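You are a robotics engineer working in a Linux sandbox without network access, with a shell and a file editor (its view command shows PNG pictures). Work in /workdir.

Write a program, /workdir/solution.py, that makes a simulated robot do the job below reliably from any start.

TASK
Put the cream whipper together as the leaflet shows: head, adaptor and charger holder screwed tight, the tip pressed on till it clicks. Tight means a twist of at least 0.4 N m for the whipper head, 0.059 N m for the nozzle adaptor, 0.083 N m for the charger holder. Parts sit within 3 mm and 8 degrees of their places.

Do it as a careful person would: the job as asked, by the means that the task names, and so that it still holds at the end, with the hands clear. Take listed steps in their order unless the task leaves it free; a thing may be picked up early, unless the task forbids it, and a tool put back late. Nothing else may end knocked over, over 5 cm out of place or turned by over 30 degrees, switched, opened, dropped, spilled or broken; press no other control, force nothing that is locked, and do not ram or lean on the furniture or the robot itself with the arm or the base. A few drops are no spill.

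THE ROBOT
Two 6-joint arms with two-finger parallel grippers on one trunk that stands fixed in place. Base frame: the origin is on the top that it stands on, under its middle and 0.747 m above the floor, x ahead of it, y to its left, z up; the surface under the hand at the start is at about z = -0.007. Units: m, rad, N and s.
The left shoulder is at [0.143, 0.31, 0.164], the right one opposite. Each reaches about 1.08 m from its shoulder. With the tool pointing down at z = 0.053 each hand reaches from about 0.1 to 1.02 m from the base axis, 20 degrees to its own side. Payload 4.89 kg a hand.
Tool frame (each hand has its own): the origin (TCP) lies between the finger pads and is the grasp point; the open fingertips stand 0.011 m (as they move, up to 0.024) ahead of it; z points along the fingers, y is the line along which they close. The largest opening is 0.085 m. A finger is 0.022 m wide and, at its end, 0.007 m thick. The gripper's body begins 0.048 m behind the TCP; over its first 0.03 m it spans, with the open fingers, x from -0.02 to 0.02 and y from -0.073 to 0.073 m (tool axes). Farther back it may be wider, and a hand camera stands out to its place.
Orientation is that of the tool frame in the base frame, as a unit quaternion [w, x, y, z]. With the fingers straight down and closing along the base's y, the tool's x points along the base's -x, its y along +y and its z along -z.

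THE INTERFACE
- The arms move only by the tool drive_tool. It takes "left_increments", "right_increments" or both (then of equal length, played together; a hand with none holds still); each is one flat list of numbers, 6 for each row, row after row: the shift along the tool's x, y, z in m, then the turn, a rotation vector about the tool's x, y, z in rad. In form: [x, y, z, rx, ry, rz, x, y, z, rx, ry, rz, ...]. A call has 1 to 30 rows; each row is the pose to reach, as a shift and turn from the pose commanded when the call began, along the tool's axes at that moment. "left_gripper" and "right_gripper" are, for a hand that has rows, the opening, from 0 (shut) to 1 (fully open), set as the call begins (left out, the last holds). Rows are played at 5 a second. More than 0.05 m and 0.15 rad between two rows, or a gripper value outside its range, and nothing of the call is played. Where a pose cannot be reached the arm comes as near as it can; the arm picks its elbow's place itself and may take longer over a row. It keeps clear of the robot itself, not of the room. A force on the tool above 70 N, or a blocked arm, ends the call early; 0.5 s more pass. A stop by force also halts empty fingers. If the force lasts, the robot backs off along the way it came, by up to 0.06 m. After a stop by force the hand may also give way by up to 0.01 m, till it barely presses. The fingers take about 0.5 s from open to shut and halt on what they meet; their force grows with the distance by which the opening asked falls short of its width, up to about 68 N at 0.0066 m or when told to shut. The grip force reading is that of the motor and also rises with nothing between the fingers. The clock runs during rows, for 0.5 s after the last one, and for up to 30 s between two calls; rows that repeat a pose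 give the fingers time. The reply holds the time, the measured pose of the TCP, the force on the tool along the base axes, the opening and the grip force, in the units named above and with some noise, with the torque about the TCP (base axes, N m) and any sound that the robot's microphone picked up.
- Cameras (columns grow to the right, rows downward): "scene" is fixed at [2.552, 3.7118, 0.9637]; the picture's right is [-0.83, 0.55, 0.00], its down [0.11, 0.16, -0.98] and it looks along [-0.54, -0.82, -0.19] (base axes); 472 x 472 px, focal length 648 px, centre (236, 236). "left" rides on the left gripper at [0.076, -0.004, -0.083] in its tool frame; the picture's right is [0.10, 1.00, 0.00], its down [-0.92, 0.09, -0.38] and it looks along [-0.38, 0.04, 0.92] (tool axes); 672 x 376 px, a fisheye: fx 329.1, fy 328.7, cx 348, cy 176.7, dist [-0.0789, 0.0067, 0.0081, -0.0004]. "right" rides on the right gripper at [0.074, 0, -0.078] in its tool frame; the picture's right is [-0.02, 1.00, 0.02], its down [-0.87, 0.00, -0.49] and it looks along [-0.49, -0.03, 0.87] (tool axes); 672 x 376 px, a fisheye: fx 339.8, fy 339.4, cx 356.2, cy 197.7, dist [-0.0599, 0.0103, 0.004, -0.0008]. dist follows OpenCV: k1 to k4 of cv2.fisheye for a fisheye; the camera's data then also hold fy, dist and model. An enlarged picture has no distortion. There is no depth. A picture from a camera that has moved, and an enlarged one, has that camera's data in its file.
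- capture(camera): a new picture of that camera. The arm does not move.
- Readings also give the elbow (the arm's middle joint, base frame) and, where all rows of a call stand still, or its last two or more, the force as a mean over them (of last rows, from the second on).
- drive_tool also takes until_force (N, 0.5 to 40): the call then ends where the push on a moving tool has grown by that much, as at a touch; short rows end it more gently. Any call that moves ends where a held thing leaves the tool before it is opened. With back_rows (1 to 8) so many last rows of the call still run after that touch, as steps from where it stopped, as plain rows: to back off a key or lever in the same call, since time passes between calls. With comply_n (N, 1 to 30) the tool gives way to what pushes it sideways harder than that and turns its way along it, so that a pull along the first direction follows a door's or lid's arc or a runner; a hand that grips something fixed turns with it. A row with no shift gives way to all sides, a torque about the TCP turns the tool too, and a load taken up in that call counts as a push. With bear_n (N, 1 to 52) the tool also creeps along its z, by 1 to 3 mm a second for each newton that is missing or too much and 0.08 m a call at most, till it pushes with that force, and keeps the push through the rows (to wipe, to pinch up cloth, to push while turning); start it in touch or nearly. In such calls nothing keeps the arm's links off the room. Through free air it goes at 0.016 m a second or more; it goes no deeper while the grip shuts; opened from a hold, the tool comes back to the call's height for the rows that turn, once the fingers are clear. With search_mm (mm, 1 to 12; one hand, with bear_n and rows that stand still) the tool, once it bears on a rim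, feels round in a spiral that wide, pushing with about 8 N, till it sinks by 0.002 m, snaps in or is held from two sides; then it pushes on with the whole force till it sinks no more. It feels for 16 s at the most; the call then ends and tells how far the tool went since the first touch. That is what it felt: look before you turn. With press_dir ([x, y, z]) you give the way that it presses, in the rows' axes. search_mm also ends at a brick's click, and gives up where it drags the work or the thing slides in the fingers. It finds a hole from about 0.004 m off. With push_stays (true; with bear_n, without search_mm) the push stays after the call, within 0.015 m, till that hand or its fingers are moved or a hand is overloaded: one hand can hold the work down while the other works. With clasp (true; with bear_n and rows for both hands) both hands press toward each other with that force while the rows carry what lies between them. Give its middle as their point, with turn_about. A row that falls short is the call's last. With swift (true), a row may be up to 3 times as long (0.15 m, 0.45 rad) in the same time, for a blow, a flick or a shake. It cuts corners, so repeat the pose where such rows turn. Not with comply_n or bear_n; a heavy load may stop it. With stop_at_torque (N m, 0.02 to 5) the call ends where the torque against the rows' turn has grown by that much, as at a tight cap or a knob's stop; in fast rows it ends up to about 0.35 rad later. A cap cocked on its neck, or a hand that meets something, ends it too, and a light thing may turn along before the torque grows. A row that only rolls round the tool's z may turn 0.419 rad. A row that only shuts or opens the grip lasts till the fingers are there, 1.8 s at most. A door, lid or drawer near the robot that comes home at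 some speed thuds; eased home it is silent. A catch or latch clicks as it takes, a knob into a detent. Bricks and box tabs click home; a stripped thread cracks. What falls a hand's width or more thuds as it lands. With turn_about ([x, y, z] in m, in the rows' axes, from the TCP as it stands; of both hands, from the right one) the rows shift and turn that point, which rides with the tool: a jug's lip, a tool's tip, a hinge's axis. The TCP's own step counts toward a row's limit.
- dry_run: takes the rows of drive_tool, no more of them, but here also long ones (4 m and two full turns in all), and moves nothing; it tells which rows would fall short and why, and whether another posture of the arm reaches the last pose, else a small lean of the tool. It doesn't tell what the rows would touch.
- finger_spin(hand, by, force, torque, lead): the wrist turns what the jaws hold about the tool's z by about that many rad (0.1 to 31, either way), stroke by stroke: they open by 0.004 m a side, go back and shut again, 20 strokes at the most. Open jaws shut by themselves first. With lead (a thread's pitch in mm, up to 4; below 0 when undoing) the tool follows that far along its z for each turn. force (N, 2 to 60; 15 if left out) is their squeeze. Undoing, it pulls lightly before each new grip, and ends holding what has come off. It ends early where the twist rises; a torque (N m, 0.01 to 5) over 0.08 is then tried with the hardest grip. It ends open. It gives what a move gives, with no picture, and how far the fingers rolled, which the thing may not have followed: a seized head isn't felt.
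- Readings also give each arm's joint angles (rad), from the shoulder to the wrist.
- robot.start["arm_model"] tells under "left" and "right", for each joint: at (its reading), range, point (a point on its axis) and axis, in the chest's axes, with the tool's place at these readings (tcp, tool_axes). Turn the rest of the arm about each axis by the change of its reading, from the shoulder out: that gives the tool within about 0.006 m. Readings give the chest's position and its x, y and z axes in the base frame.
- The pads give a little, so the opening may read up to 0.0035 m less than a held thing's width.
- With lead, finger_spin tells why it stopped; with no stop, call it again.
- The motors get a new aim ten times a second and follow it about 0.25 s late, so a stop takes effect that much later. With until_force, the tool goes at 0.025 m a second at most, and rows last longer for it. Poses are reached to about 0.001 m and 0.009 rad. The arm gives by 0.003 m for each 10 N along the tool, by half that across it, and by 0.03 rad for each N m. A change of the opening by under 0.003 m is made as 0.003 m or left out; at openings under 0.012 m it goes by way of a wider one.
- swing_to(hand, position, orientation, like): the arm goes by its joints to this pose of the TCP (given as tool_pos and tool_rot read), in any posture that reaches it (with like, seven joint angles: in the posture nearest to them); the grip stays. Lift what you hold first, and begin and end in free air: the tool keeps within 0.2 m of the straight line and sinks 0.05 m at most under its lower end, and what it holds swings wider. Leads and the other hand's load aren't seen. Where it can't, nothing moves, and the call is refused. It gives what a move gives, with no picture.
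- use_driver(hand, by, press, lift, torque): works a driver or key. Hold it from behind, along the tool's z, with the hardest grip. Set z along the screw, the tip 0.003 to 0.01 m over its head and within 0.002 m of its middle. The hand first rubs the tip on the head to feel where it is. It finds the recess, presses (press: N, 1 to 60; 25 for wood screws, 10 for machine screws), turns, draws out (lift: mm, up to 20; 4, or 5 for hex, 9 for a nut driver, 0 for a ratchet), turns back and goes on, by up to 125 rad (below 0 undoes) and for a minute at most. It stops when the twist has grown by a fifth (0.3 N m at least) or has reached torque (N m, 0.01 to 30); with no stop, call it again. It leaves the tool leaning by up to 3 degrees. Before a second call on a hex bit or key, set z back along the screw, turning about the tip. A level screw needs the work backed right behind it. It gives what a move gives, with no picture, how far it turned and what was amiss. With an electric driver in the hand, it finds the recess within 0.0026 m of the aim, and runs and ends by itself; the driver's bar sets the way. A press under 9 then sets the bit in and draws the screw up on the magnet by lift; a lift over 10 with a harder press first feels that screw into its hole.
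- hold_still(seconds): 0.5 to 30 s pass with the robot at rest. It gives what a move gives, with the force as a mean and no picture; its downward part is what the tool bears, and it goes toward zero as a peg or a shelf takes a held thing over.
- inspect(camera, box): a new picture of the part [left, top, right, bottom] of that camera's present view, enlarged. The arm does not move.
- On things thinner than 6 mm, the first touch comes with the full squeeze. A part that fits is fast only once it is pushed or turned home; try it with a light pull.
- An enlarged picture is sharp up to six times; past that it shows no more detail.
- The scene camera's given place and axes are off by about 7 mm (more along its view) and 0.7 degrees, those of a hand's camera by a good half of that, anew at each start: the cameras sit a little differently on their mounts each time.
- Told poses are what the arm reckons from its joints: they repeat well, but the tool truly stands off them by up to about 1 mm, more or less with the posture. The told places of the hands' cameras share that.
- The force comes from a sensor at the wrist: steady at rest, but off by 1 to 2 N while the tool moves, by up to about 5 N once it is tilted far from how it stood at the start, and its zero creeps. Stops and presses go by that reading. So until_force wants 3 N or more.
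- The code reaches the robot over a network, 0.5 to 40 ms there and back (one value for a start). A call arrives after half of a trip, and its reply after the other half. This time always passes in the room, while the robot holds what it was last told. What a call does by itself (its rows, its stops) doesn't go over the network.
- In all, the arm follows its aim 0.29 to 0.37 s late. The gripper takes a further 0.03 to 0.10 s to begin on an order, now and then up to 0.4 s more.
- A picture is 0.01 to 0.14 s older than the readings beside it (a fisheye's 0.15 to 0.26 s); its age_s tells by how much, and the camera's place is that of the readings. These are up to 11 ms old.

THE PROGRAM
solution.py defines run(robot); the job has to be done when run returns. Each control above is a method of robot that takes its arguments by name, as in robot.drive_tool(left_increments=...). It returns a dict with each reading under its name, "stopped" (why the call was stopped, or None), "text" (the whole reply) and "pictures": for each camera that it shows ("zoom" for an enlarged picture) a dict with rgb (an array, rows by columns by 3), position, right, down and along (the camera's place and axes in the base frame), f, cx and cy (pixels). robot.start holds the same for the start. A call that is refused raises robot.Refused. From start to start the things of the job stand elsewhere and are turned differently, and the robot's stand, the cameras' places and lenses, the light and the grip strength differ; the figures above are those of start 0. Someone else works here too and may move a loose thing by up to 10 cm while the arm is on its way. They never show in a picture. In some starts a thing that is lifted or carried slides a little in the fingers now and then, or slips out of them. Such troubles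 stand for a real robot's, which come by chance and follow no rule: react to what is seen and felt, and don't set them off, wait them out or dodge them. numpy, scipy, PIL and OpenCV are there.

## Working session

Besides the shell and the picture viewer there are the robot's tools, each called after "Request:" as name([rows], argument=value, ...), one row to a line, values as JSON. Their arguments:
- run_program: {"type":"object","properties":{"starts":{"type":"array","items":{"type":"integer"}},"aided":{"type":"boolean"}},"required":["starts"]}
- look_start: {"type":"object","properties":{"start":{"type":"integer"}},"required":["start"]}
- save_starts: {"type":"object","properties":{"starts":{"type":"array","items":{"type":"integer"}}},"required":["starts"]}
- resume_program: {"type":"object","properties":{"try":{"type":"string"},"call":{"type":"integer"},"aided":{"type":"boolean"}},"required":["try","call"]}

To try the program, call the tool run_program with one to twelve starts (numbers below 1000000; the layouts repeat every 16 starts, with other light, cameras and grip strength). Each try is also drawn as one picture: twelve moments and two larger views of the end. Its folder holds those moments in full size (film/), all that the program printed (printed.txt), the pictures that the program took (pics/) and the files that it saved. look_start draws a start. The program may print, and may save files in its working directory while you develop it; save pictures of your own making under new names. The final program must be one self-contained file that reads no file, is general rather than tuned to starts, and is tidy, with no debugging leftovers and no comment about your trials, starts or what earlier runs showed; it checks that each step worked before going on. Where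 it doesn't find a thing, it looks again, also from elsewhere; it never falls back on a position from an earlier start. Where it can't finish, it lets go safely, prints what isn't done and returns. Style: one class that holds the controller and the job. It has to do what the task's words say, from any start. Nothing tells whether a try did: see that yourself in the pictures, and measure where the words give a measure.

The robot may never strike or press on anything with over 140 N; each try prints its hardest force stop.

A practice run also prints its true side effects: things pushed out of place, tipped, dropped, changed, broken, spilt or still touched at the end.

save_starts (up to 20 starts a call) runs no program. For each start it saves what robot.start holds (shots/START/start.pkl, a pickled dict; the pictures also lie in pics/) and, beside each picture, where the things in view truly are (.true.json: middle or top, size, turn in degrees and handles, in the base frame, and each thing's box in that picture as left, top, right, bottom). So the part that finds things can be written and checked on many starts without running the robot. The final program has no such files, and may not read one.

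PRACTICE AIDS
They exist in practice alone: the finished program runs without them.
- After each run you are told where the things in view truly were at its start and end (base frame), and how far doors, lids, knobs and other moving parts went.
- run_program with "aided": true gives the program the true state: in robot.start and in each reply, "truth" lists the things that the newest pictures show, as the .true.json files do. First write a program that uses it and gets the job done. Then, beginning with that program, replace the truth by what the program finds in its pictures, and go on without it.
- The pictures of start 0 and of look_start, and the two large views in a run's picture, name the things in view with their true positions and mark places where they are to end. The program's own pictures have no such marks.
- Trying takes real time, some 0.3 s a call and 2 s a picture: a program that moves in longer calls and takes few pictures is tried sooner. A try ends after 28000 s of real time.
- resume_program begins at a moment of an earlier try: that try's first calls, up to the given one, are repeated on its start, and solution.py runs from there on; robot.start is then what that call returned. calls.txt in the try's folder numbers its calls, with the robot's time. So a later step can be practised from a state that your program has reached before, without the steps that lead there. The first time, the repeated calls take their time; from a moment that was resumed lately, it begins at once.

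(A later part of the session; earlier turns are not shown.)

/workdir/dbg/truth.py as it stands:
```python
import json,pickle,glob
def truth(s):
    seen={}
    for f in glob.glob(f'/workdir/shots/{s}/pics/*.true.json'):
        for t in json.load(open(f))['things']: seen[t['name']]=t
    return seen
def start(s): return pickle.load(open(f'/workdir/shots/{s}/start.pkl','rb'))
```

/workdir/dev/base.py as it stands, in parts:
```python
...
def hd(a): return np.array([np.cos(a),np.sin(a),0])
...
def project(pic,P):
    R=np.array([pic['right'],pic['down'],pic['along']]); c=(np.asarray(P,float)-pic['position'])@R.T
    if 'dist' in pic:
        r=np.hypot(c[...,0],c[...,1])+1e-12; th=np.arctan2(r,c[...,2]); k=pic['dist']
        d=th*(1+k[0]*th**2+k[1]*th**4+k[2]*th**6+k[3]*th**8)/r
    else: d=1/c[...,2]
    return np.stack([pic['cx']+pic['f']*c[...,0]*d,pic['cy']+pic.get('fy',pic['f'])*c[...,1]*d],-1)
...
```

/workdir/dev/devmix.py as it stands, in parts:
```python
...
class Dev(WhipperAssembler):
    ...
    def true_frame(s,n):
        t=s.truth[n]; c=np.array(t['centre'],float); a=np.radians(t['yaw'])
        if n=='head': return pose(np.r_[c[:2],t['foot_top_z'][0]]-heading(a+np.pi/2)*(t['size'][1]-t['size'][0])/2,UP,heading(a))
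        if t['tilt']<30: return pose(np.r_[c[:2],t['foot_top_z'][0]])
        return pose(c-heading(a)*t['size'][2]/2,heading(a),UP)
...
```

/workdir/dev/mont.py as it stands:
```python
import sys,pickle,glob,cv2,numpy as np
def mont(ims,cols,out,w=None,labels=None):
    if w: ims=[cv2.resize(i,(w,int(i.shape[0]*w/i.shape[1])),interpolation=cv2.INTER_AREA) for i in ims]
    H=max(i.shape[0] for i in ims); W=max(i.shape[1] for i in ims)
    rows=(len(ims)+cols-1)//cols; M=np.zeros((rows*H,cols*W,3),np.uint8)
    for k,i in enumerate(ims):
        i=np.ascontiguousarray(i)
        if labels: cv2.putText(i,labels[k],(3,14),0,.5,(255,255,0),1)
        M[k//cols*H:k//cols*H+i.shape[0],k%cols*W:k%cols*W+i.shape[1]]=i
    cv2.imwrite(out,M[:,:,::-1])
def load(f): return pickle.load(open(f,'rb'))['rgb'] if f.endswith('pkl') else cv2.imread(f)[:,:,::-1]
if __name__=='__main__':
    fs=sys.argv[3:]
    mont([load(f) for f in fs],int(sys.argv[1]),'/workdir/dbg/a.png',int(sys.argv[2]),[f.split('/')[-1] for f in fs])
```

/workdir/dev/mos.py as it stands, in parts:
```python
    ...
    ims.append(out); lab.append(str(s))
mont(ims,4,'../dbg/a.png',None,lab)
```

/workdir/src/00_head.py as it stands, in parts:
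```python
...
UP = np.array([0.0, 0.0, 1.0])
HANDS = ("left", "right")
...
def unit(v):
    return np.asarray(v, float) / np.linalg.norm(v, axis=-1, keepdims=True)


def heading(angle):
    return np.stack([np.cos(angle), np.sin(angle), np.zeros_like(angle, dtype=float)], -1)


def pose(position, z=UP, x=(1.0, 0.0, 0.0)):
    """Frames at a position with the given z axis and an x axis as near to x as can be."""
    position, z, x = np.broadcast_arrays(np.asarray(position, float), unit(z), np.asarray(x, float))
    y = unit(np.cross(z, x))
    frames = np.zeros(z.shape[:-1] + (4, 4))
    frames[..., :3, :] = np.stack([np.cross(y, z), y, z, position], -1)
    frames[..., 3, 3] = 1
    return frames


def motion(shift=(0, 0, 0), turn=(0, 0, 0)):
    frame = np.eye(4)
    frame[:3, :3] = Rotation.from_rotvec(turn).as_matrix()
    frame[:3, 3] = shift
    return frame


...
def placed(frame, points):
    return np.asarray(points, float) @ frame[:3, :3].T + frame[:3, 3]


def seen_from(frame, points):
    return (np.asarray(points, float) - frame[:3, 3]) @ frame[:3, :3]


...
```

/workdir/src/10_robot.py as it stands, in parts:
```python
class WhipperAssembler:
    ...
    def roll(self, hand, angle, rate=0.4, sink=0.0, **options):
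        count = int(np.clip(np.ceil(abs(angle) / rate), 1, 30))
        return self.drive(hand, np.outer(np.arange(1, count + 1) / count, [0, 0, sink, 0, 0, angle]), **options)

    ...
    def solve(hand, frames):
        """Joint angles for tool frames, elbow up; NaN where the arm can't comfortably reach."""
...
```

View /workdir/dbg/a.png

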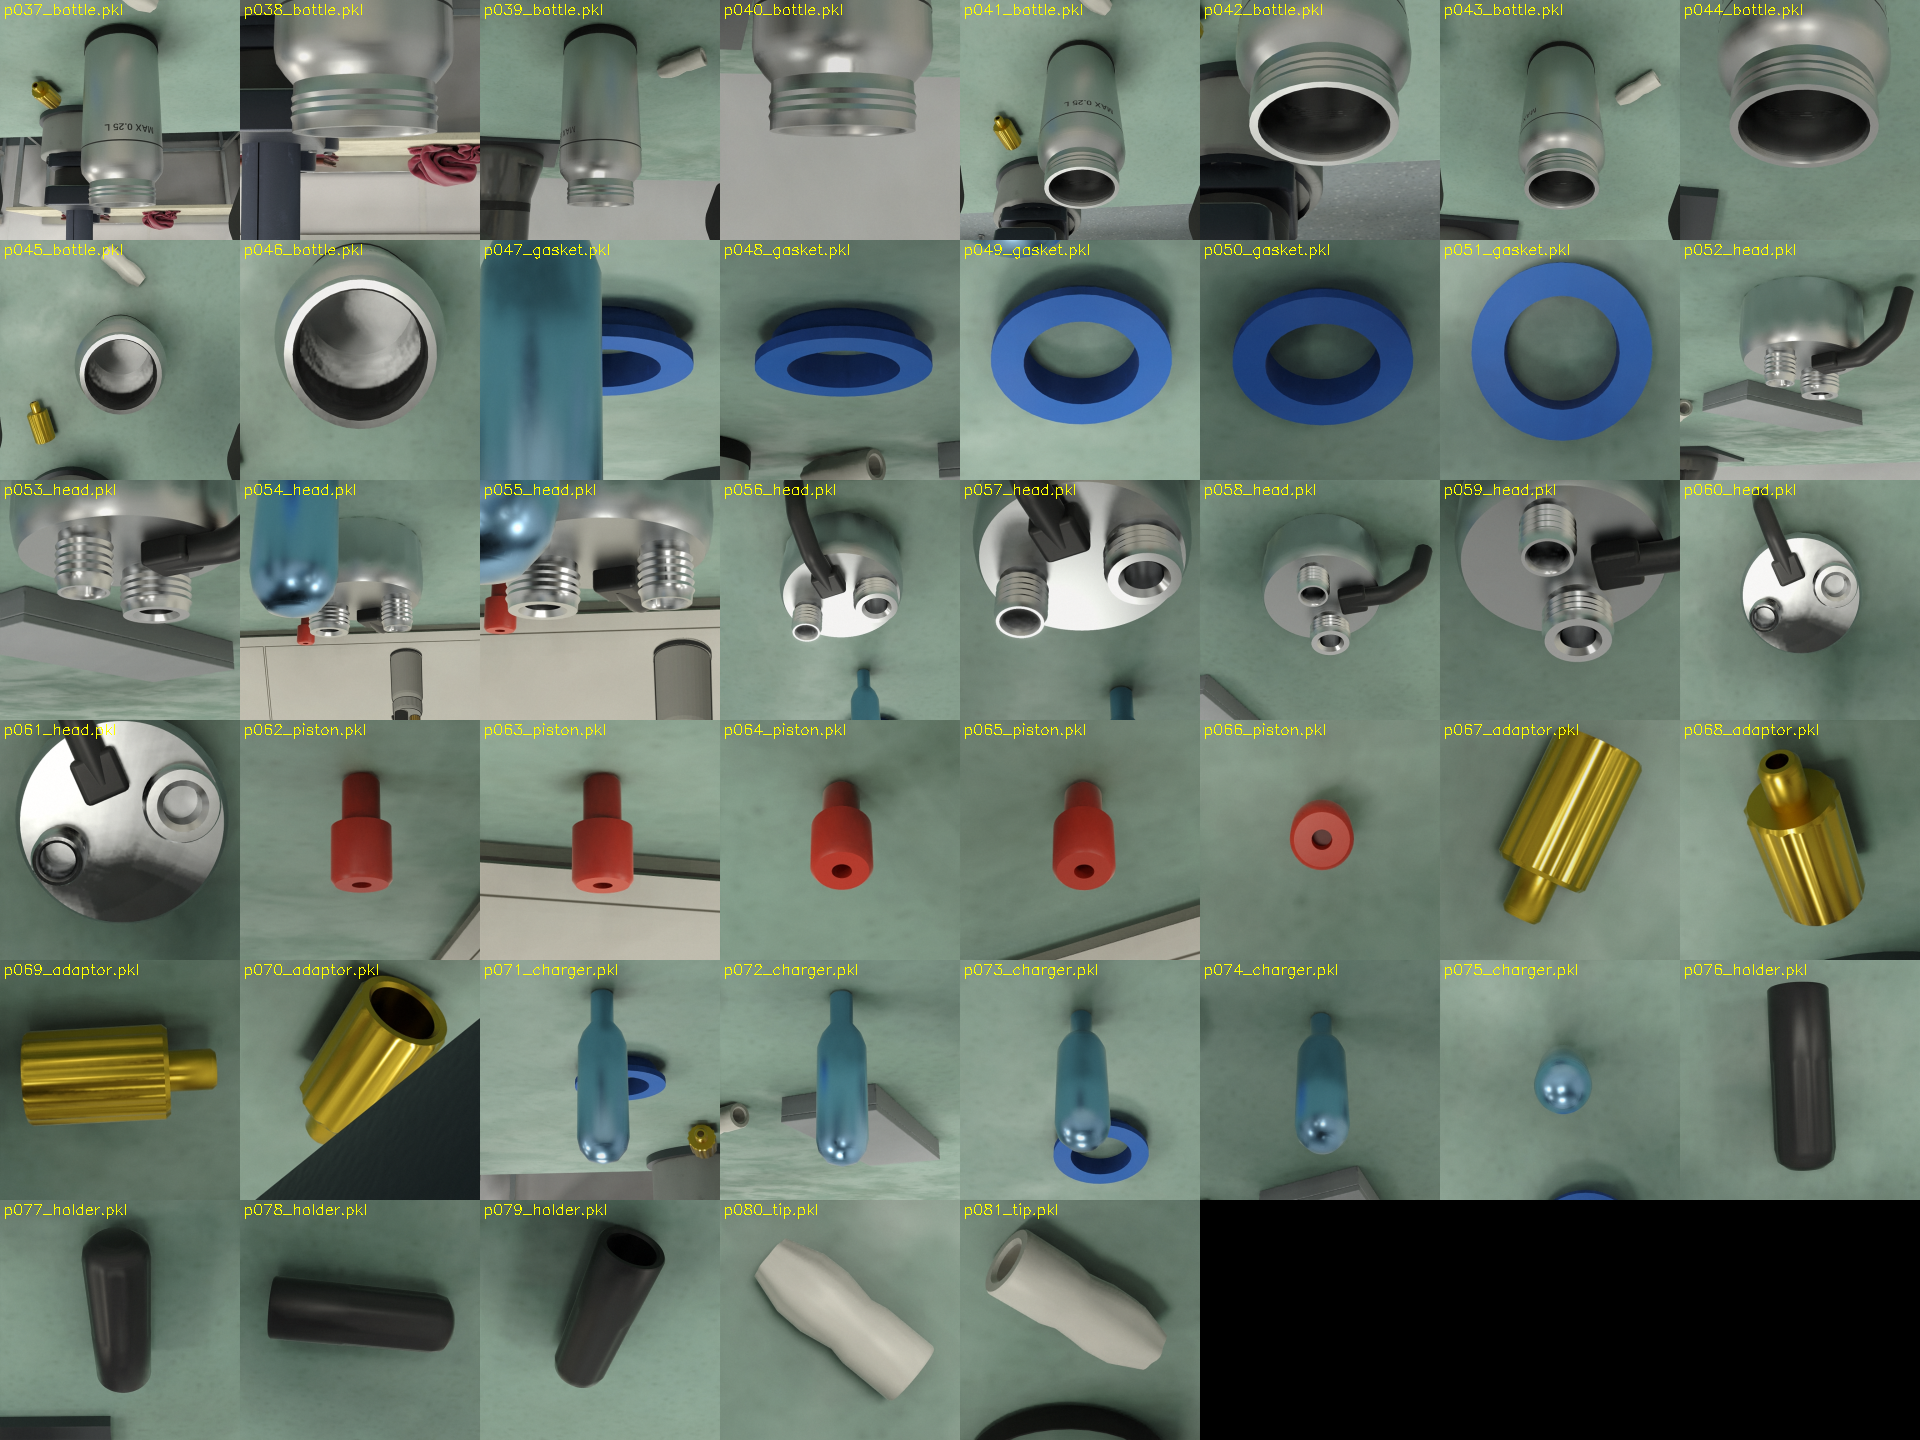

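```bash
cd /workdir/dev && cat > cal0.py <<'EOF'
import sys,glob,pickle
exec(open('../src/00_head.py').read())
from scipy.optimize import least_squares
np.set_printoptions(precision=4,suppress=True,linewidth=170)
def cam(p):
    U,_,V=np.linalg.svd(np.column_stack([p['right'],p['down'],p['along']])); C=np.eye(4); C[:3,:3]=U@V; C[:3,3]=p['position']; return C
def proj(p,E,P):
    c=seen_from(cam(p)@E,P); return np.stack([p['cx']+p['f']*c[...,0]/c[...,2],p['cy']+p.get('fy',p['f'])*c[...,1]/c[...,2]],-1)-.5
def edges(p,u,n,R):
    lab=p.setdefault('lab',cv2.GaussianBlur(cv2.cvtColor(p['rgb'].astype(np.float32)/255,cv2.COLOR_RGB2Lab),(0,0),1.2))
    t=np.arange(-R,R+.1,.25); S=(u[:,None]+t[None,:,None]*n[:,None]).astype(np.float32)
    g=np.linalg.norm(ndimage.gaussian_filter1d(cv2.remap(lab,S[...,0],S[...,1],cv2.INTER_LINEAR),3,axis=1,order=1),axis=2)
    return u+t[g.argmax(1)][:,None]*n
def calibrate(run,h):
    ps=[pickle.load(open(f,'rb')) for f in sorted(glob.glob(run+'/p*cal.pkl'))]; ps=[p for p in ps if p['hand']==h]
    t=ps[0]['truth']['gasket']; c0=np.r_[t['centre'][:2],t['foot_top_z'][1]]
    x=np.r_[np.zeros(6),c0,t['size'][0]/2,t['size'][0]/2*.63]
    cen=[]
    for p in ps:
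        im=p['rgb'].astype(float); m=((im[...,2]+5)/(im[...,1]+5)>1.38).astype(np.uint8); m=cv2.morphologyEx(m,cv2.MORPH_OPEN,np.ones((7,7)))
        c=max(cv2.findContours(m,cv2.RETR_EXTERNAL,cv2.CHAIN_APPROX_NONE)[0],key=cv2.contourArea); e=cv2.fitEllipse(c); cen.append(np.r_[e[0],max(e[1])])
    a=np.linspace(0,2*np.pi,120,endpoint=False); ring=heading(a)
    def r0(y):
        o=[]
        for p,c in zip(ps,cen):
            e=cv2.fitEllipse(proj(p,motion(y[:3],y[3:6]),y[6:9]-UP*.001+ring*x[9]).astype(np.float32)); o+=list(np.r_[e[0],max(e[1])]-c)
        return np.array(o)
    x[:9]=least_squares(r0,x[:9]+1e-3,diff_step=1e-2,loss='soft_l1').x
    for R in(10,5,3):
        obs=[]
        for p in ps:
            for k in(9,10):
                E=motion(x[:3],x[3:6]); u=proj(p,E,x[6:9]+ring*x[k]); tn=unit(np.roll(u,-1,0)-np.roll(u,1,0)); n=tn[:,::-1]*[1,-1]
                obs.append((p,k,edges(p,u,n,R),n))
        f=lambda y:np.concatenate([np.sum((proj(p,motion(y[:3],y[3:6]),y[6:9]+ring*y[k])-e)*n,1) for p,k,e,n in obs])
        x=least_squares(f,x,loss='soft_l1',x_scale=1e-3).x
    print(h,'E mm',x[:3]*1e3,'deg',np.degrees(x[3:6]),'gasket',x[6:]*1e3,'truth',c0)
    for i,p in enumerate(ps):
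        g=lambda y:np.concatenate([np.sum((proj(p,motion(x[:3],x[3:6]),y+ring*x[k])-e)*n,1) for p,k,e,n in obs[2*i:2*i+2]])
        r=least_squares(g,x[6:9],loss='soft_l1',x_scale=1e-3); print('  ',i,((r.x-x[6:9])*1e3).round(2),np.median(abs(r.fun)).round(2),end='' if i%3<2 else '\n')
    print()
    return x
if __name__=='__main__':
    run=sys.argv[1]; pickle.dump({h:calibrate(run,h) for h in HANDS},open(run+'/cal.dat','wb'))
EOF
python3 cal0.py ../runs/007_start2; python3 mont.py 4 450 ../runs/007_start2/p01[3-7]* ../runs/007_start2/p03[125]*
```

```text
left E mm [2.007  0.1789 0.5872] deg [-0.2293  0.0958 -0.2026] gasket [218.1308  85.9953   3.1431  22.0523  14.038 ] truth [0.218 0.086 0.003]
   0 [ 0.16 -0.08  0.05] 0.15   1 [-0.06  0.08 -0.02] 0.16   2 [ 0.01  0.1  -0.05] 0.2
   3 [0.01 0.07 0.53] 0.45   4 [ 0.02 -0.03 -0.14] 0.22   5 [-0.03 -0.11  0.03] 0.17
   6 [ 0.01  0.02 -0.39] 0.16   7 [-0.06 -0.   -0.02] 0.19   8 [0.24 0.02 0.21] 0.25
   9 [-0.11  0.02  0.17] 0.13   10 [ 0.08 -0.08 -0.01] 0.18   11 [ 0.07  0.16 -0.  ] 0.12
   12 [ 0.12  0.04 -0.19] 0.18
right E mm [-0.549   1.5162  4.6396] deg [-0.0963  0.2131  0.4501] gasket [218.4757  85.7369   3.3855  22.0027  14.0373] truth [0.218 0.086 0.003]
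   0 [0.13 0.07 0.24] 0.17   1 [0.04 0.17 0.04] 0.13   2 [ 0.02 -0.01 -0.16] 0.18
   3 [ 0.02 -0.16  0.01] 0.16   4 [-0.1  -0.13  0.04] 0.14   5 [ 0.06  0.01 -0.17] 0.17
   6 [-0.05  0.12  0.12] 0.18   7 [-0.11 -0.07  0.06] 0.16   8 [ 0.05 -0.04 -0.06] 0.16
   9 [ 0.19 -0.06 -0.11] 0.15   10 [-0.01  0.02  0.03] 0.2   11 [ 0.04 -0.01 -0.15] 0.16
```

View /workdir/dbg/a.png

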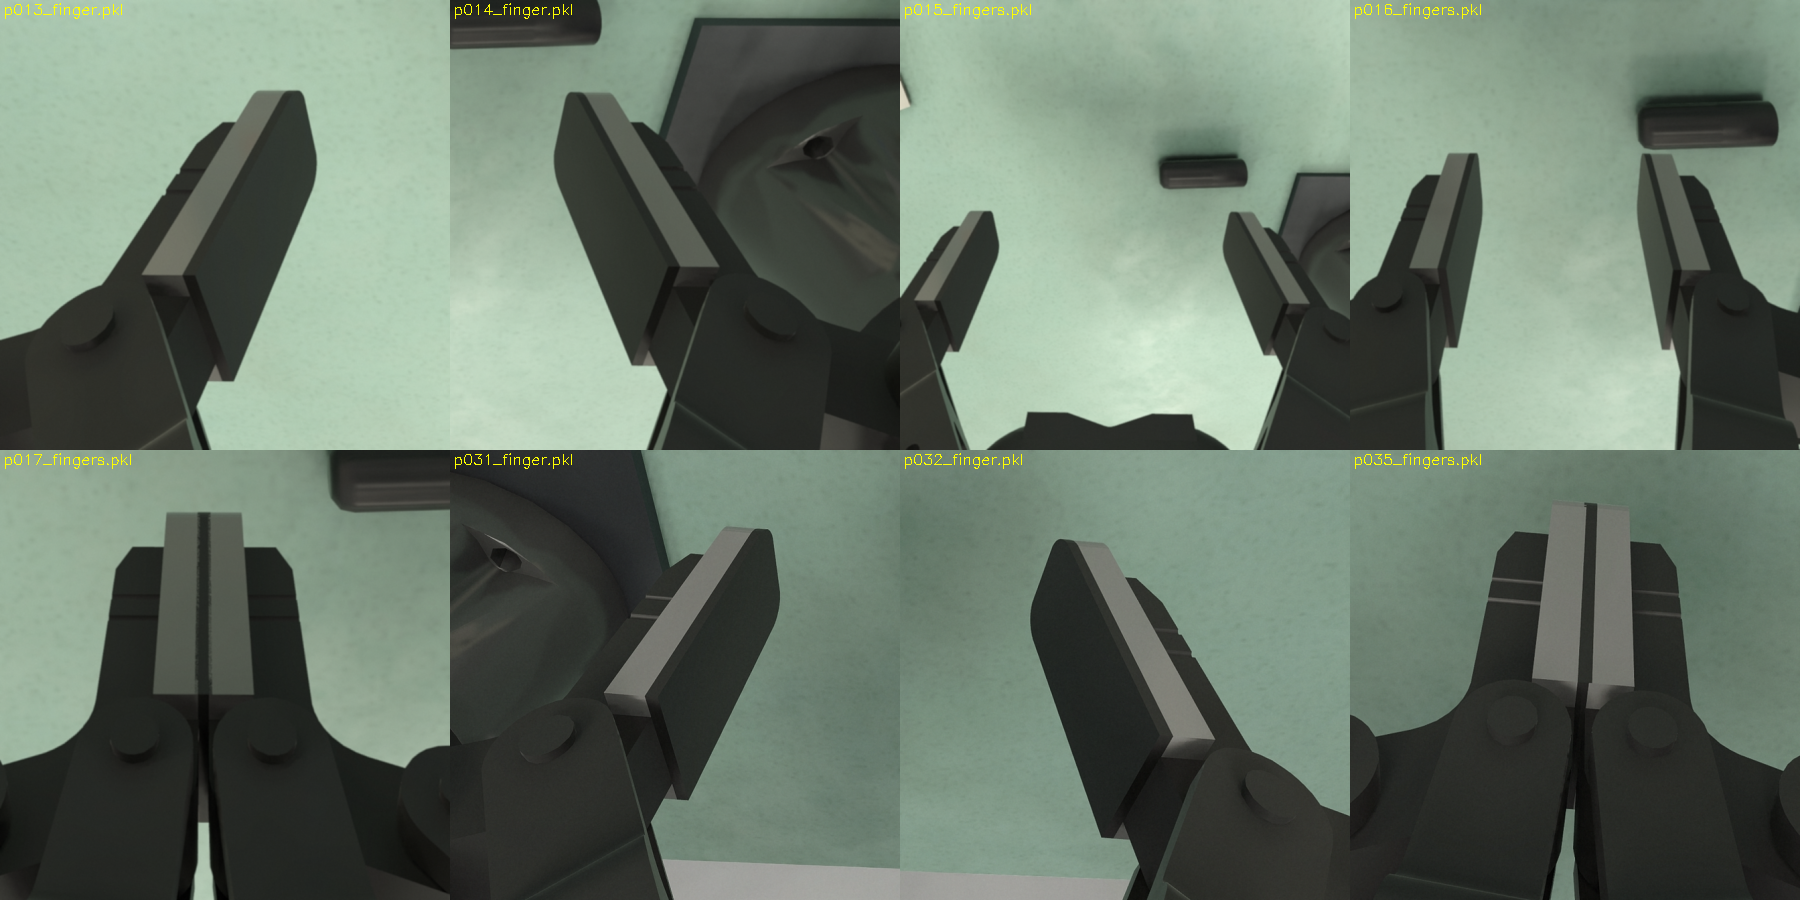

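```bash
cd /workdir/dev && cat > fing.py <<'EOF'
from cal0 import *
run='../runs/007_start2'; cal=pickle.load(open(run+'/cal.dat','rb'))
def segs(y,w,s):
    xn,xf,dy,tip,L,th,sil,y0=y; i=w/2+dy; b=tip-L
    S=np.array([[(xn,i+th,b+.002),(xn,i+th,tip-.005)],[(xn,i+sil,b+.002),(xn,i+sil,tip-.005)],[(-.006,i,tip),(.006,i,tip)],[(xf,i,b+.002),(xf,i,tip-.005)],[(xn,i+.002,b),(xn,i+.007,b)],[(xf,i+.0003,b),(xf,i+.002,b)],[(-.009,i,b),(.009,i,b)]])
    return S*[1,s,1]+[0,y0,0]
for h in HANDS:
  E=motion(cal[h][:3],cal[h][3:6])
  ps=[pickle.load(open(f,'rb')) for f in sorted(glob.glob(run+'/p*finger*.pkl'))]; ps=[p for p in ps if p['hand']==h]
  for grp in ([(ps[0],-1),(ps[1],1)],[(ps[2],-1),(ps[2],1)],[(ps[5],-1),(ps[5],1)],[(ps[3],-1),(ps[3],1)]):
    w=grp[0][0]['width']; y=np.array([.011,-.011,0,np.sqrt(0.057 ** 2 - (w/ 2 - 0.005) ** 2) - 0.0323,.0375,.0075,.0013,0]); y00=y.copy()
    def pts(y,p,s):
        S=segs(y,w,s); t=np.linspace(0,1,12)[None,:,None]; u=proj(p,E,placed(p['tool'],S[:,:1]*(1-t)+S[:,1:]*t))
        n=unit(u[:,-1]-u[:,0])[:,::-1]*[1,-1]; return u.reshape(-1,2),np.repeat(n,12,0)
    for R in(7,4,2.5,2):
        obs=[(p,s,edges(p,*pts(y,p,s),R),pts(y,p,s)[1]) for p,s in grp]
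        r=least_squares(lambda y:np.concatenate([np.sum((pts(y,p,s)[0]-e)*n,1) for p,s,e,n in obs]+[[(y[0]-y[1]-.022)*1e5]]+[(y-y00)*300]),y,loss='cauchy',x_scale=1e-3); y=r.x
    print(h,w,(y*1e3).round(2),np.median(abs(r.fun)).round(2))
EOF
python3 fing.py
cat > rect.py <<'EOF'
from cal0 import *
from mont import mont
run='../runs/007_start2'; cal=pickle.load(open(run+'/cal.dat','rb'))['right']; E=motion(cal[:3],cal[3:6])
L=lambda i:pickle.load(open(glob.glob(f'{run}/p{i:03d}*')[0],'rb'))
def rect(p,o,ax,r,z0,z1,res,side=None,tick=1):
    side=unit(np.cross(ax,(cam(p)@E)[:3,3]-o)) if side is None else side
    X,Z=np.meshgrid(np.arange(-r,r,1/res),np.arange(z1,z0,-1/res))
    u=proj(p,E,o+(X[...,None]*side+Z[...,None]*ax)*1e-3).astype(np.float32)
    im=cv2.remap(p['rgb'],u[...,0],u[...,1],cv2.INTER_CUBIC); g=im.copy()
    for x in range(-int(r),int(r)+1):
        if x%tick==0: cv2.line(g,(int(round((x+r)*res)),0),(int(round((x+r)*res)),9999),(255,255,0) if x%(5*tick)==0 else (255,255,255),1)
    for z in range(int(z0),int(z1)+1):
        if z%tick==0: cv2.line(g,(0,int(round((z1-z)*res))),(9999,int(round((z1-z)*res))),(255,255,0) if z%(5*tick)==0 else (255,255,255),1)
    im=cv2.addWeighted(im,.75,g,.25,0)
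    for z in range(int(z0),int(z1)+1):
        if z%(5*tick)==0: cv2.putText(im,str(z),(0,int((z1-z)*res)),0,.4,(255,255,0))
    return im
def tri(pairs):
    A=np.zeros((3,3));b=np.zeros(3)
    for i,(u,v) in pairs:
        p=L(i); C=cam(p)@E; d=unit(C[:3,:3]@[(u+.5-p['cx'])/p['f'],(v+.5-p['cy'])/p['f'],1]); M=np.eye(3)-np.outer(d,d); A+=M; b+=M@C[:3,3]
    return np.linalg.solve(A,b)
if __name__=='__main__':
    t=L(37)['truth']; z=-.0062
    o=lambda n:np.r_[t[n]['centre'][:2],z]+[.0004,-.0002,0]
    ly=lambda n:(np.array(t[n]['centre'])-heading(np.radians(t[n]['yaw']))*t[n]['size'][2]/2,heading(np.radians(t[n]['yaw'])))
    ims=[rect(L(62),o('piston'),UP,10,-2,25,24),rect(L(72),o('charger'),UP,14,-2,64,10),rect(L(67),*ly('adaptor'),13,-3,41,15),rect(L(76),*ly('holder'),18,-3,76,8),rect(L(80),*ly('tip'),12,-3,43,14),rect(L(39),o('bottle'),UP,35,-3,127,5,tick=2)]
    ims=[np.pad(i,((0,660-i.shape[0]),(0,0),(0,0))) for i in ims]; a=np.hstack(ims)
    b=np.hstack([rect(L(40),o('bottle'),UP,32,95,127,15),rect(L(48),o('gasket'),UP,25,-8,16,20)])
    cv2.imwrite('../dbg/a.png',np.vstack([a,np.pad(b,((0,0),(0,a.shape[1]-b.shape[1]),(0,0)))])[:,:,::-1])
EOF
python3 rect.py
```

```text
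left 0.0851 [ 11.15 -10.85   0.31  11.49  37.57   6.65   1.56   0.36] 0.23
left 0.0851 [ 10.64 -11.36   0.6   11.95  37.71   6.73   1.55   0.37] 0.1
left 0.0851 [ 10.67 -11.33   0.57  11.95  37.72   6.72   1.55   0.28] 0.1
left 0.04 [ 11.1  -10.9    0.21  23.2   37.5    6.63   1.53   0.3 ] 0.05
right 0.0851 [ 10.8  -11.2    0.06  11.21  37.5    6.61   1.59  -0.18] 0.18
right 0.0851 [ 10.1  -11.9    0.43  11.85  37.76   6.76   1.66  -0.13] 0.03
right 0.0851 [ 10.29 -11.71   0.4   11.6   37.71   6.72   1.64  -0.14] 0.06
right 0.0403 [ 10.62 -11.38   0.15  22.88  37.53   6.63   1.6   -0.15] 0.02
```

View /workdir/dbg/a.png

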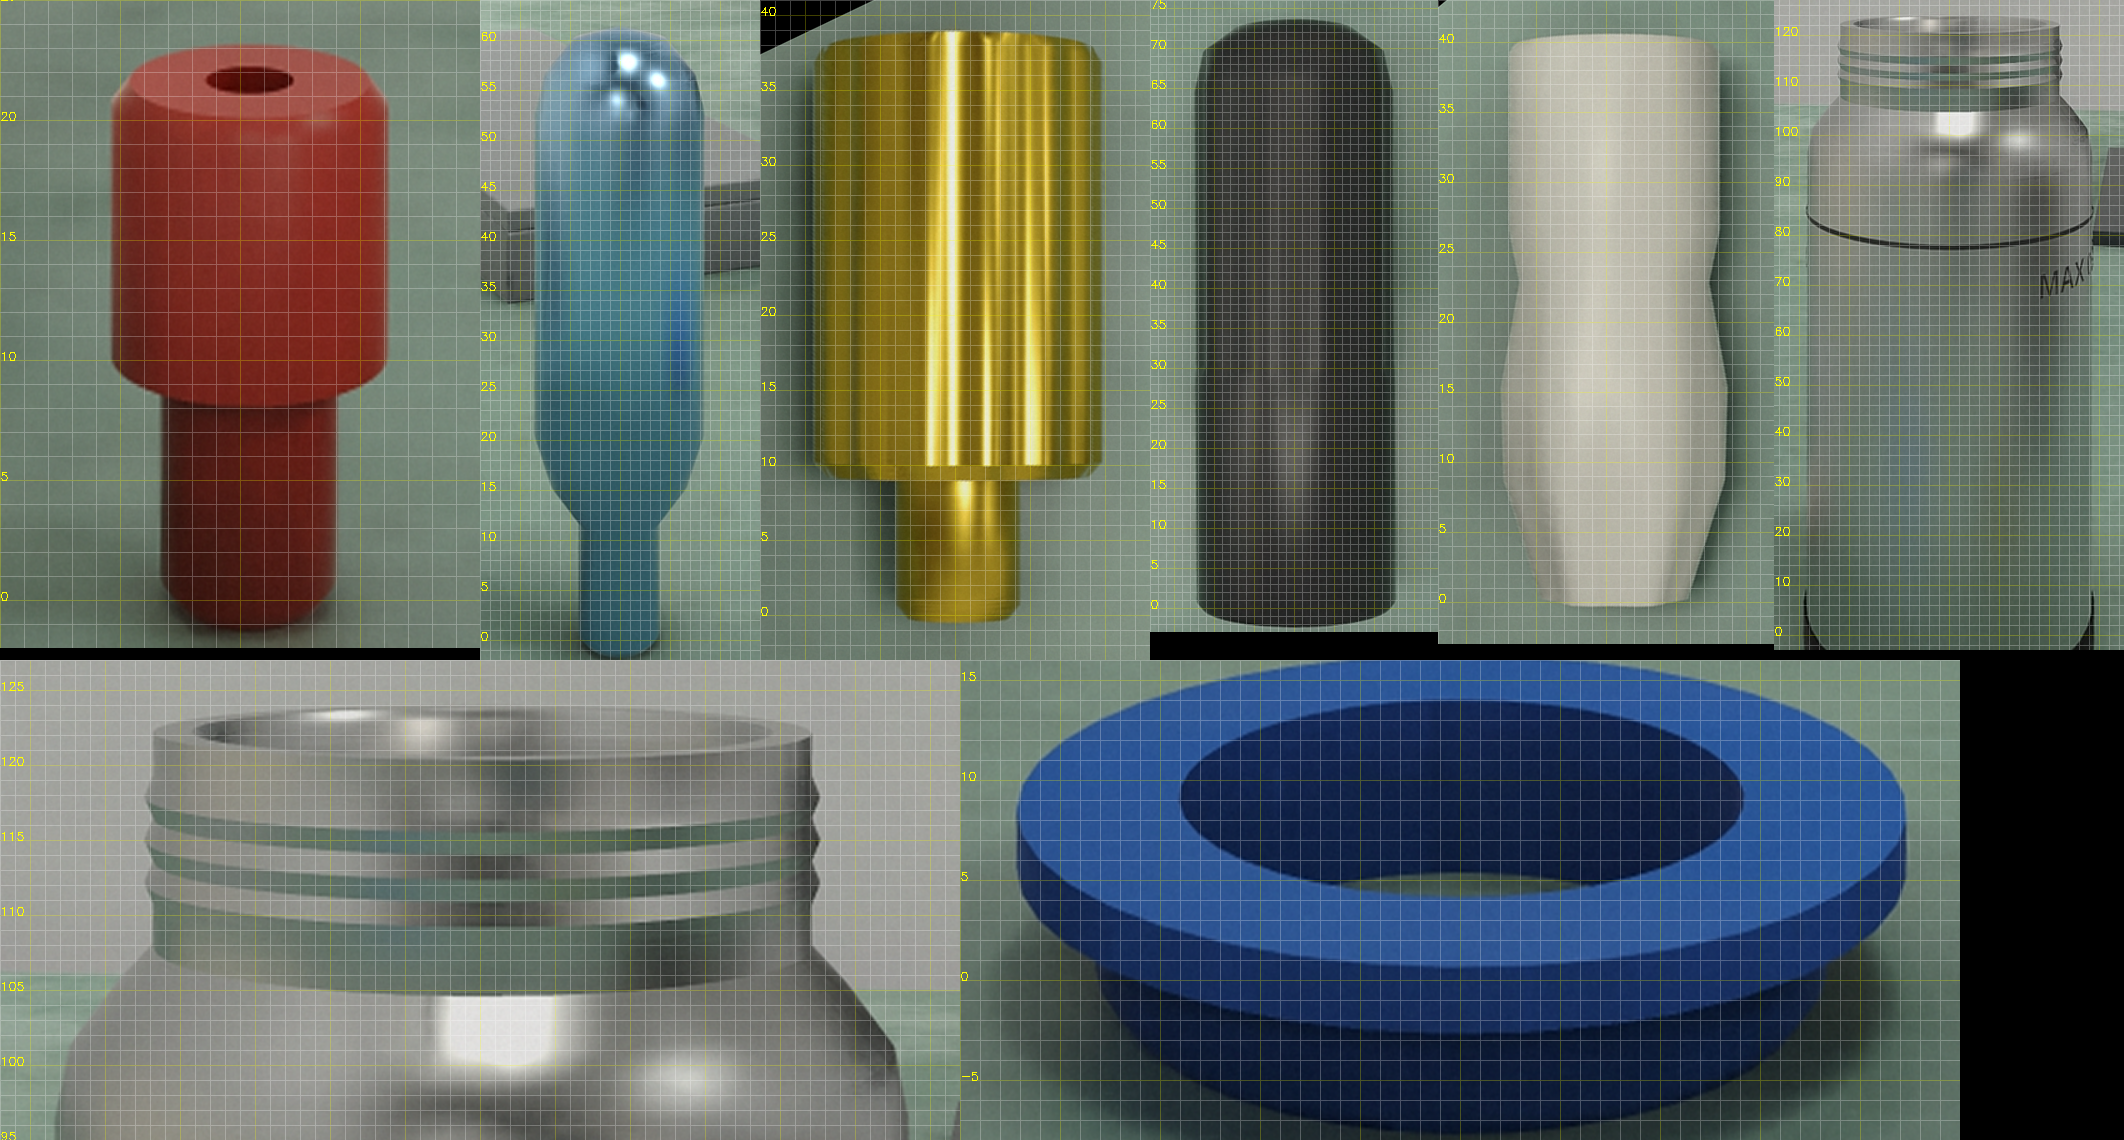

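```bash
cd /workdir/dev && cat > rect2.py <<'EOF'
from rect import *
t=L(37)['truth']['head']; a=np.radians(t['yaw']); o=np.r_[t['centre'][:2],-.0062]-heading(a+np.pi/2)*(t['size'][1]-t['size'][0])/2
X,Y=heading(a),heading(a+np.pi/2)
# fit circles on the head: (x, y, z, r)
ps=[L(i) for i in (53,55,57,59,61,56,58,60)]
F=pose(o,UP,X); ring=heading(np.linspace(0,2*np.pi,90,endpoint=False))
def circ(c,use,Rs=(8,4,2,2)):
    c=np.array(c,float)
    for R in Rs:
        obs=[]
        for p in use:
            u=proj(p,E,placed(F,(c[:3]+ring*c[3])*1e-3)); n=unit(np.roll(u,-1,0)-np.roll(u,1,0))[:,::-1]*[1,-1]; obs.append((p,edges(p,u,n,R),n))
        r=least_squares(lambda c:np.concatenate([np.sum((proj(p,E,placed(F,(c[:3]+ring*c[3])*1e-3))-e)*n,1) for p,e,n in obs]),c,loss='cauchy'); c=r.x
    print(c.round(2),np.median(abs(r.fun)).round(2)); return c
k=672/240
A=seen_from(F,tri([(57,(60*k,141*k)),(59,(106*k,76*k)),(61,(57*k,140*k))]))*1e3
B=seen_from(F,tri([(57,(184*k,98*k)),(59,(138*k,157*k)),(61,(183*k,87*k))]))*1e3
print(A,B)
circ([*A,5.5],ps[2:5],(4,3,2)); circ([*A,4.6],ps[2:5],(4,3,2)); circ([*B,8.2],ps[2:5]); circ([*B,6],ps[2:5],(5,3,2)); c=circ([0,0,26,25],ps[2:],(20,10,5,3,2))
o=placed(F,[c[0]*1e-3,c[1]*1e-3,0])
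ims=[rect(L(54),o,UP,30,-3,47,10,X),rect(L(52),o+Y*.012,UP,42,-3,47,10,Y),rect(L(61),o+UP*A[2]*1e-3,Y,28,-25,25,10,X)]
cv2.imwrite('../dbg/a.png',np.hstack(ims)[:,:,::-1])
EOF
python3 rect2.py; python3 -c "
import pickle,glob
for f in sorted(glob.glob('../runs/007_start2/p*finger*.pkl')):
    p=pickle.load(open(f,'rb')); print(f[-16:],{k:p[k] for k in p if k in('f','fy','cx','cy','age_s','position')})"
```

```text
[-15.6144   0.3477  39.0621] [15.3734  0.2044 36.848 ]
[-15.55   0.44  39.65   5.67] 0.3
[-15.64   0.48  39.61   4.78] 0.28
[15.49  0.43 37.83  8.31] 0.51
[15.52  0.32 37.68  5.91] 0.32
[ 0.49  0.39 26.47 24.88] 0.48
/p013_finger.pkl {'position': array([0.3312, 0.1665, 0.2382]), 'f': 963.5, 'cx': 801.4, 'cy': -95.9, 'age_s': 0.221}
/p014_finger.pkl {'position': array([0.3312, 0.1665, 0.2382]), 'f': 889.5, 'cx': -177.0, 'cy': -78.4, 'age_s': 0.208}
p015_fingers.pkl {'position': array([0.3312, 0.1665, 0.2382]), 'f': 467.5, 'cx': 307.4, 'cy': 202.6, 'age_s': 0.205}
p016_fingers.pkl {'position': array([0.3313, 0.1665, 0.2381]), 'f': 744.6, 'cx': 302.2, 'cy': 96.3, 'age_s': 0.212}
p017_fingers.pkl {'position': array([0.3313, 0.1665, 0.2381]), 'f': 1201.4, 'cx': 287.5, 'cy': -112.4, 'age_s': 0.205}
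p018_fingers.pkl {'position': array([0.3313, 0.1665, 0.2381]), 'f': 493.5, 'cx': 308.1, 'cy': 205.9, 'age_s': 0.223}
/p031_finger.pkl {'position': array([ 0.3263, -0.1678,  0.2378]), 'f': 900.7, 'cx': 835.6, 'cy': -1.3, 'age_s': 0.167}
/p032_finger.pkl {'position': array([ 0.3263, -0.1678,  0.2378]), 'f': 976.7, 'cx': -140.6, 'cy': -63.6, 'age_s': 0.197}
p033_fingers.pkl {'position': array([ 0.3263, -0.1678,  0.2378]), 'f': 467.1, 'cx': 352.6, 'cy': 236.5, 'age_s': 0.184}
p034_fingers.pkl {'position': array([ 0.3263, -0.1678,  0.2377]), 'f': 745.0, 'cx': 353.6, 'cy': 142.2, 'age_s': 0.168}
p035_fingers.pkl {'position': array([ 0.3263, -0.1678,  0.2377]), 'f': 1184.3, 'cx': 358.6, 'cy': -36.1, 'age_s': 0.194}
p036_fingers.pkl {'position': array([ 0.3263, -0.1678,  0.2376]), 'f': 495.0, 'cx': 350.3, 'cy': 240.4, 'age_s': 0.188}
```

View /workdir/dbg/a.png

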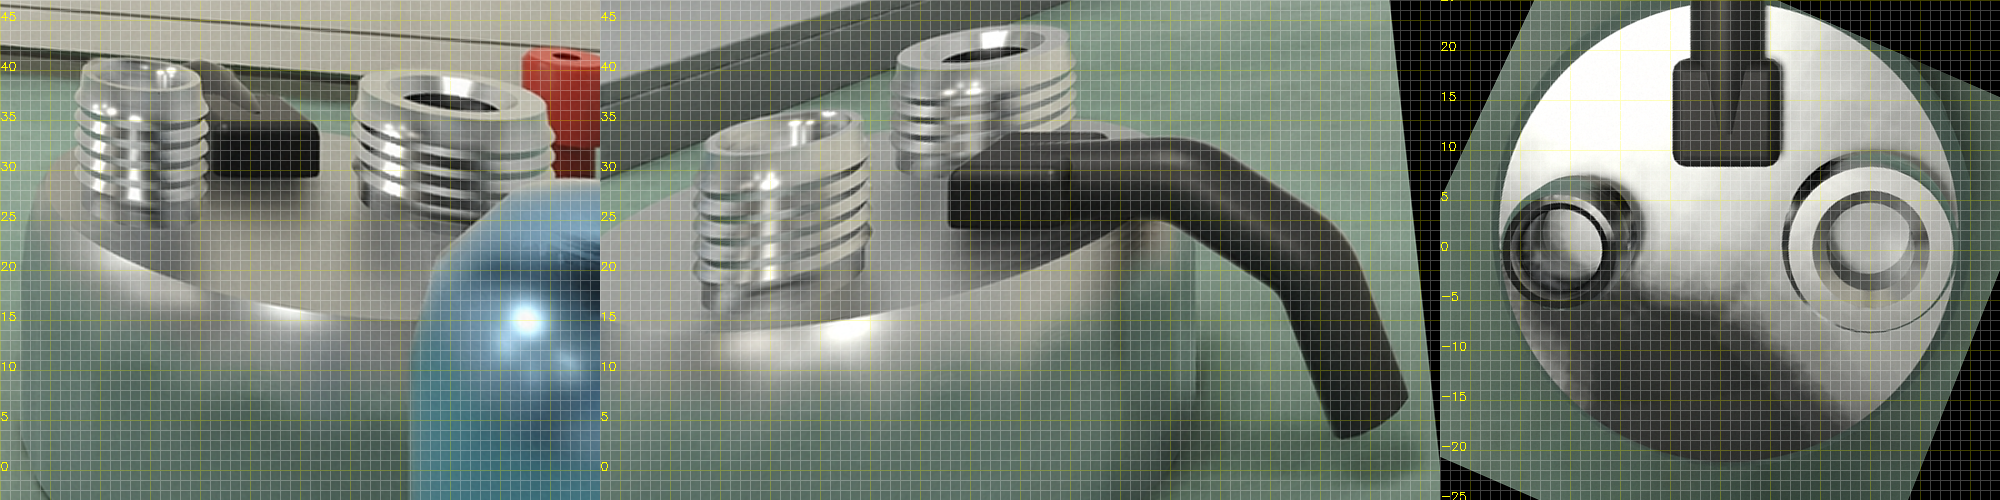

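```bash
cd /workdir/dev && cat > cmpz.py <<'EOF'
from cal0 import *
def cmp(fa,fb):
    a,b=[pickle.load(open(f,'rb')) for f in(fa,fb)]
    k=b['f']/a['f']; W=np.array([[k,0,b['cx']-.5-k*(a['cx']-.5)],[0,k,b['cy']-.5-k*(a['cy']-.5)]],np.float32)
    ga,gb=[cv2.cvtColor(p['rgb'],cv2.COLOR_RGB2GRAY).astype(np.float32) for p in(a,b)]
    hp=lambda g,s:cv2.GaussianBlur(g,(0,0),s)-cv2.GaussianBlur(g,(0,0),4*s)
    cc,W2=cv2.findTransformECC(hp(ga,1.5/k),hp(gb,1.5),W.copy(),cv2.MOTION_AFFINE,(3,100,1e-7),None,1)
    c=np.array([336,336,1.])
    print(fa[-15:],fb[-15:],'f',a['f'],b['f'],'c',a['cx'],a['cy'],b['cx'],b['cy'],'cc %.3f'%cc,'scale',(np.diag(W2)/k).round(4),'shift',((W2-W)@c).round(2))
for r in ('007_start2',):
    g=lambda i:glob.glob(f'../runs/{r}/p{i:03d}*')[0]
    for i,j in((13,15),(14,15),(18,15),(31,33),(32,33),(36,33),(38,37),(40,39),(42,41),(53,52),(55,54),(57,56),(61,60)): cmp(g(i),g(j))
EOF
python3 cmpz.py
```

```text
p013_finger.pkl 015_fingers.pkl f 963.5 467.5 c 801.4 -95.9 307.4 202.6 cc 0.992 scale [0.9946 0.999 ] shift [0.07 0.16]
p014_finger.pkl 015_fingers.pkl f 889.5 467.5 c -177.0 -78.4 307.4 202.6 cc 0.992 scale [0.9988 0.9997] shift [0.09 0.08]
018_fingers.pkl 015_fingers.pkl f 493.5 467.5 c 308.1 205.9 307.4 202.6 cc 0.990 scale [1.0004 1.0006] shift [-0.03 -0.04]
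p031_finger.pkl 033_fingers.pkl f 900.7 467.1 c 835.6 -1.3 352.6 236.5 cc 0.994 scale [0.9995 0.9995] shift [-0.03  0.11]
p032_finger.pkl 033_fingers.pkl f 976.7 467.1 c -140.6 -63.6 352.6 236.5 cc 0.995 scale [0.9979 0.9995] shift [0.05 0.1 ]
036_fingers.pkl 033_fingers.pkl f 495.0 467.1 c 350.3 240.4 352.6 236.5 cc 0.989 scale [0.998  1.0005] shift [-0.1  -0.18]
p038_bottle.pkl p037_bottle.pkl f 1901.5 870.4 c 344.7 -140.4 340.5 340.1 cc 0.974 scale [1.0041 1.0004] shift [0.17 0.34]
p040_bottle.pkl p039_bottle.pkl f 1901.5 866.5 c 332.9 -146.2 332.8 338.6 cc 0.976 scale [1.0016 0.9975] shift [0.32 0.11]
p042_bottle.pkl p041_bottle.pkl f 1728.9 865.4 c 349.8 -27.2 342.0 338.6 cc 0.994 scale [0.9996 0.9997] shift [0.12 0.1 ]
2/p053_head.pkl 2/p052_head.pkl f 1989.6 1090.7 c 333.2 206.5 333.9 341.0 cc 0.972 scale [1.0016 1.0014] shift [0.39 0.43]
2/p055_head.pkl 2/p054_head.pkl f 2005.5 1103.5 c 342.1 196.5 341.2 333.6 cc 0.982 scale [0.9992 1.0003] shift [ 0.01 -0.01]
2/p057_head.pkl 2/p056_head.pkl f 1940.8 1097.1 c 341.5 235.7 339.6 335.6 cc 0.978 scale [0.9996 0.9999] shift [-0.16 -0.11]
2/p061_head.pkl 2/p060_head.pkl f 1918.5 1097.9 c 335.8 311.8 335.8 339.3 cc 0.972 scale [0.9989 1.001 ] shift [ 0.01 -0.03]
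```

```bash
cd /workdir/dev && cat > col.py <<'EOF'
from base import *
import sys,glob; sys.path.insert(0,'../dbg')
from truth import *
items=[]
for s in list(range(33))+[44,1000,50012]:
    d=start(s); t={k.split()[-1]:v for k,v in truth(s).items()}
    for h in('left','right'): items.append((d['pictures'][h],t))
for f in glob.glob('../runs/006_start*/p*survey.pkl'):
    p=pickle.load(open(f,'rb')); items.append((p,p['truth']))
def feat(rgb):
    L=np.log(rgb+12.); return np.stack([L[...,0]-L[...,1],L[...,2]-L[...,1],L.mean(-1)],-1)
D={}
for p,t in items:
    F=feat(cv2.GaussianBlur(p['rgb'].astype(np.float32),(0,0),.7))
    def samp(P):
        u=project(p,P).round().astype(int); ok=(u[:,0]>60)&(u[:,0]<612)&(u[:,1]>0)&(u[:,1]<225)
        return F[u[ok,1],u[ok,0]],ok.mean()
    for n,o in t.items():
        c=np.array(o['centre']); a=np.radians(o['yaw'])
        if n=='leaflet':
            e=np.r_[c[:2],0]-hd(a+np.pi/2)*o['size'][1]/2; l=np.linspace(-.18,.18,40)[:,None]*hd(a)
            tb,k=samp(e+l-hd(a+np.pi/2)*.04); v,k2=samp(e+l+hd(a+np.pi/2)*.04)
        else:
            tb,k=samp(np.array([np.r_[c[:2],0]+hd(b)*(.09 if n=='board' else .055) for b in np.linspace(0,6.28,40)]))
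            g=np.random.default_rng(0).uniform(-1,1,(200,3))*[1,1,.3]*min(o['size'][0]/2+.002,.02); v,k2=samp(c+g)
        if k<.5 or k2<.5: continue
        tb=np.median(tb,0); dv=np.linalg.norm((v-tb)*[1,1,.5 if n in('holder','tip','leaflet','board','head') else 0],axis=1)
        if n in('tip','leaflet'): dv=v[:,2]
        v=np.median(v[dv>np.percentile(dv,60)],0)
        D.setdefault(n,[]).append(np.r_[v,v-tb]); D.setdefault('table',[]).append(np.r_[tb,0,0,0])
for n,v in D.items():
    v=np.array(v); print(n,len(v))
    for q in(2,15,50,85,98): print('   ',q,np.percentile(v,q,axis=0).round(2))
EOF
python3 col.py
```

```text
gasket 84
    2 [-0.53  0.25  4.49 -0.42  0.34 -0.45]
    15 [-0.48  0.33  4.59 -0.37  0.38 -0.36]
    50 [-0.42  0.37  4.77 -0.33  0.45 -0.28]
    85 [-0.32  0.43  4.88 -0.25  0.49 -0.2 ]
    98 [-0.27  0.47  5.2  -0.21  0.55 -0.17]
table 863
    2 [-0.21 -0.16  4.71  0.    0.    0.  ]
    15 [-0.16 -0.14  4.83  0.    0.    0.  ]
    50 [-0.1  -0.07  5.    0.    0.    0.  ]
    85 [-0.04 -0.01  5.15  0.    0.    0.  ]
    98 [-0.01  0.02  5.35  0.    0.    0.  ]
charger 89
    2 [-0.56  0.01  4.37 -0.4   0.07 -0.57]
    15 [-0.48  0.03  4.43 -0.36  0.12 -0.49]
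    50 [-0.36  0.08  4.58 -0.26  0.17 -0.41]
    85 [-0.25  0.16  4.81 -0.16  0.21 -0.22]
    98 [-0.19  0.2   4.98 -0.1   0.26 -0.06]
head 98
    2 [-0.17 -0.09  4.16 -0.   -0.02 -0.75]
    15 [-0.03 -0.07  4.31  0.07  0.03 -0.71]
    50 [ 0.   -0.01  4.56  0.1   0.06 -0.51]
    85 [0.04 0.04 5.48 0.12 0.08 0.49]
    98 [0.09 0.06 5.59 0.14 0.12 0.65]
adaptor 103
    2 [ 0.03 -1.16  4.33  0.16 -1.06 -0.66]
    15 [ 0.1  -1.    4.47  0.22 -0.92 -0.52]
    50 [ 0.16 -0.9   4.64  0.26 -0.8  -0.33]
    85 [ 0.22 -0.69  4.8   0.31 -0.65 -0.22]
    98 [ 0.3  -0.59  4.9   0.34 -0.53 -0.11]
holder 97
    2 [-0.09 -0.1   3.68  0.04  0.01 -1.26]
    15 [-0.04 -0.06  3.88  0.08  0.03 -1.12]
    50 [ 0.01 -0.01  4.03  0.1   0.05 -0.99]
    85 [ 0.05  0.05  4.22  0.12  0.08 -0.87]
    98 [ 0.1   0.06  4.4   0.14  0.11 -0.66]
leaflet 96
    2 [-0.07 -0.13  5.16  0.09 -0.02  0.13]
    15 [-0.01 -0.1   5.24  0.11 -0.    0.21]
    50 [ 0.02 -0.05  5.31  0.13  0.03  0.26]
    85 [ 0.07 -0.    5.43  0.15  0.06  0.39]
    98 [0.11 0.03 5.56 0.16 0.08 0.46]
bottle 74
    2 [-0.15 -0.12  4.18 -0.04 -0.04 -0.8 ]
    15 [-0.08 -0.09  4.7   0.05  0.01 -0.24]
    50 [-0.02 -0.05  4.84  0.09  0.04 -0.08]
    85 [0.04 0.02 5.04 0.11 0.07 0.09]
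    98 [0.08 0.04 5.28 0.13 0.09 0.32]
piston 81
    2 [ 0.03 -0.38  4.02  0.11 -0.26 -0.79]
    15 [ 0.4  -0.27  4.24  0.49 -0.12 -0.64]
    50 [ 0.65 -0.09  4.53  0.78 -0.03 -0.43]
    85 [ 0.81 -0.01  4.84  0.91  0.04 -0.19]
    98 [0.95 0.04 5.1  1.04 0.1  0.01]
tip 77
    2 [-0.06 -0.13  5.08  0.09 -0.02  0.09]
    15 [-0.01 -0.11  5.21  0.1   0.01  0.26]
    50 [ 0.02 -0.04  5.36  0.12  0.03  0.38]
    85 [0.08 0.01 5.42 0.15 0.06 0.5 ]
    98 [0.1  0.04 5.55 0.17 0.08 0.56]
board 64
    2 [-0.09 -0.08  4.5   0.03  0.01 -0.31]
    15 [-0.07 -0.06  4.94  0.09  0.04  0.06]
    50 [-0.02 -0.01  5.12  0.12  0.08  0.11]
    85 [0.05 0.05 5.27 0.13 0.11 0.22]
    98 [0.08 0.09 5.34 0.14 0.13 0.3 ]
```

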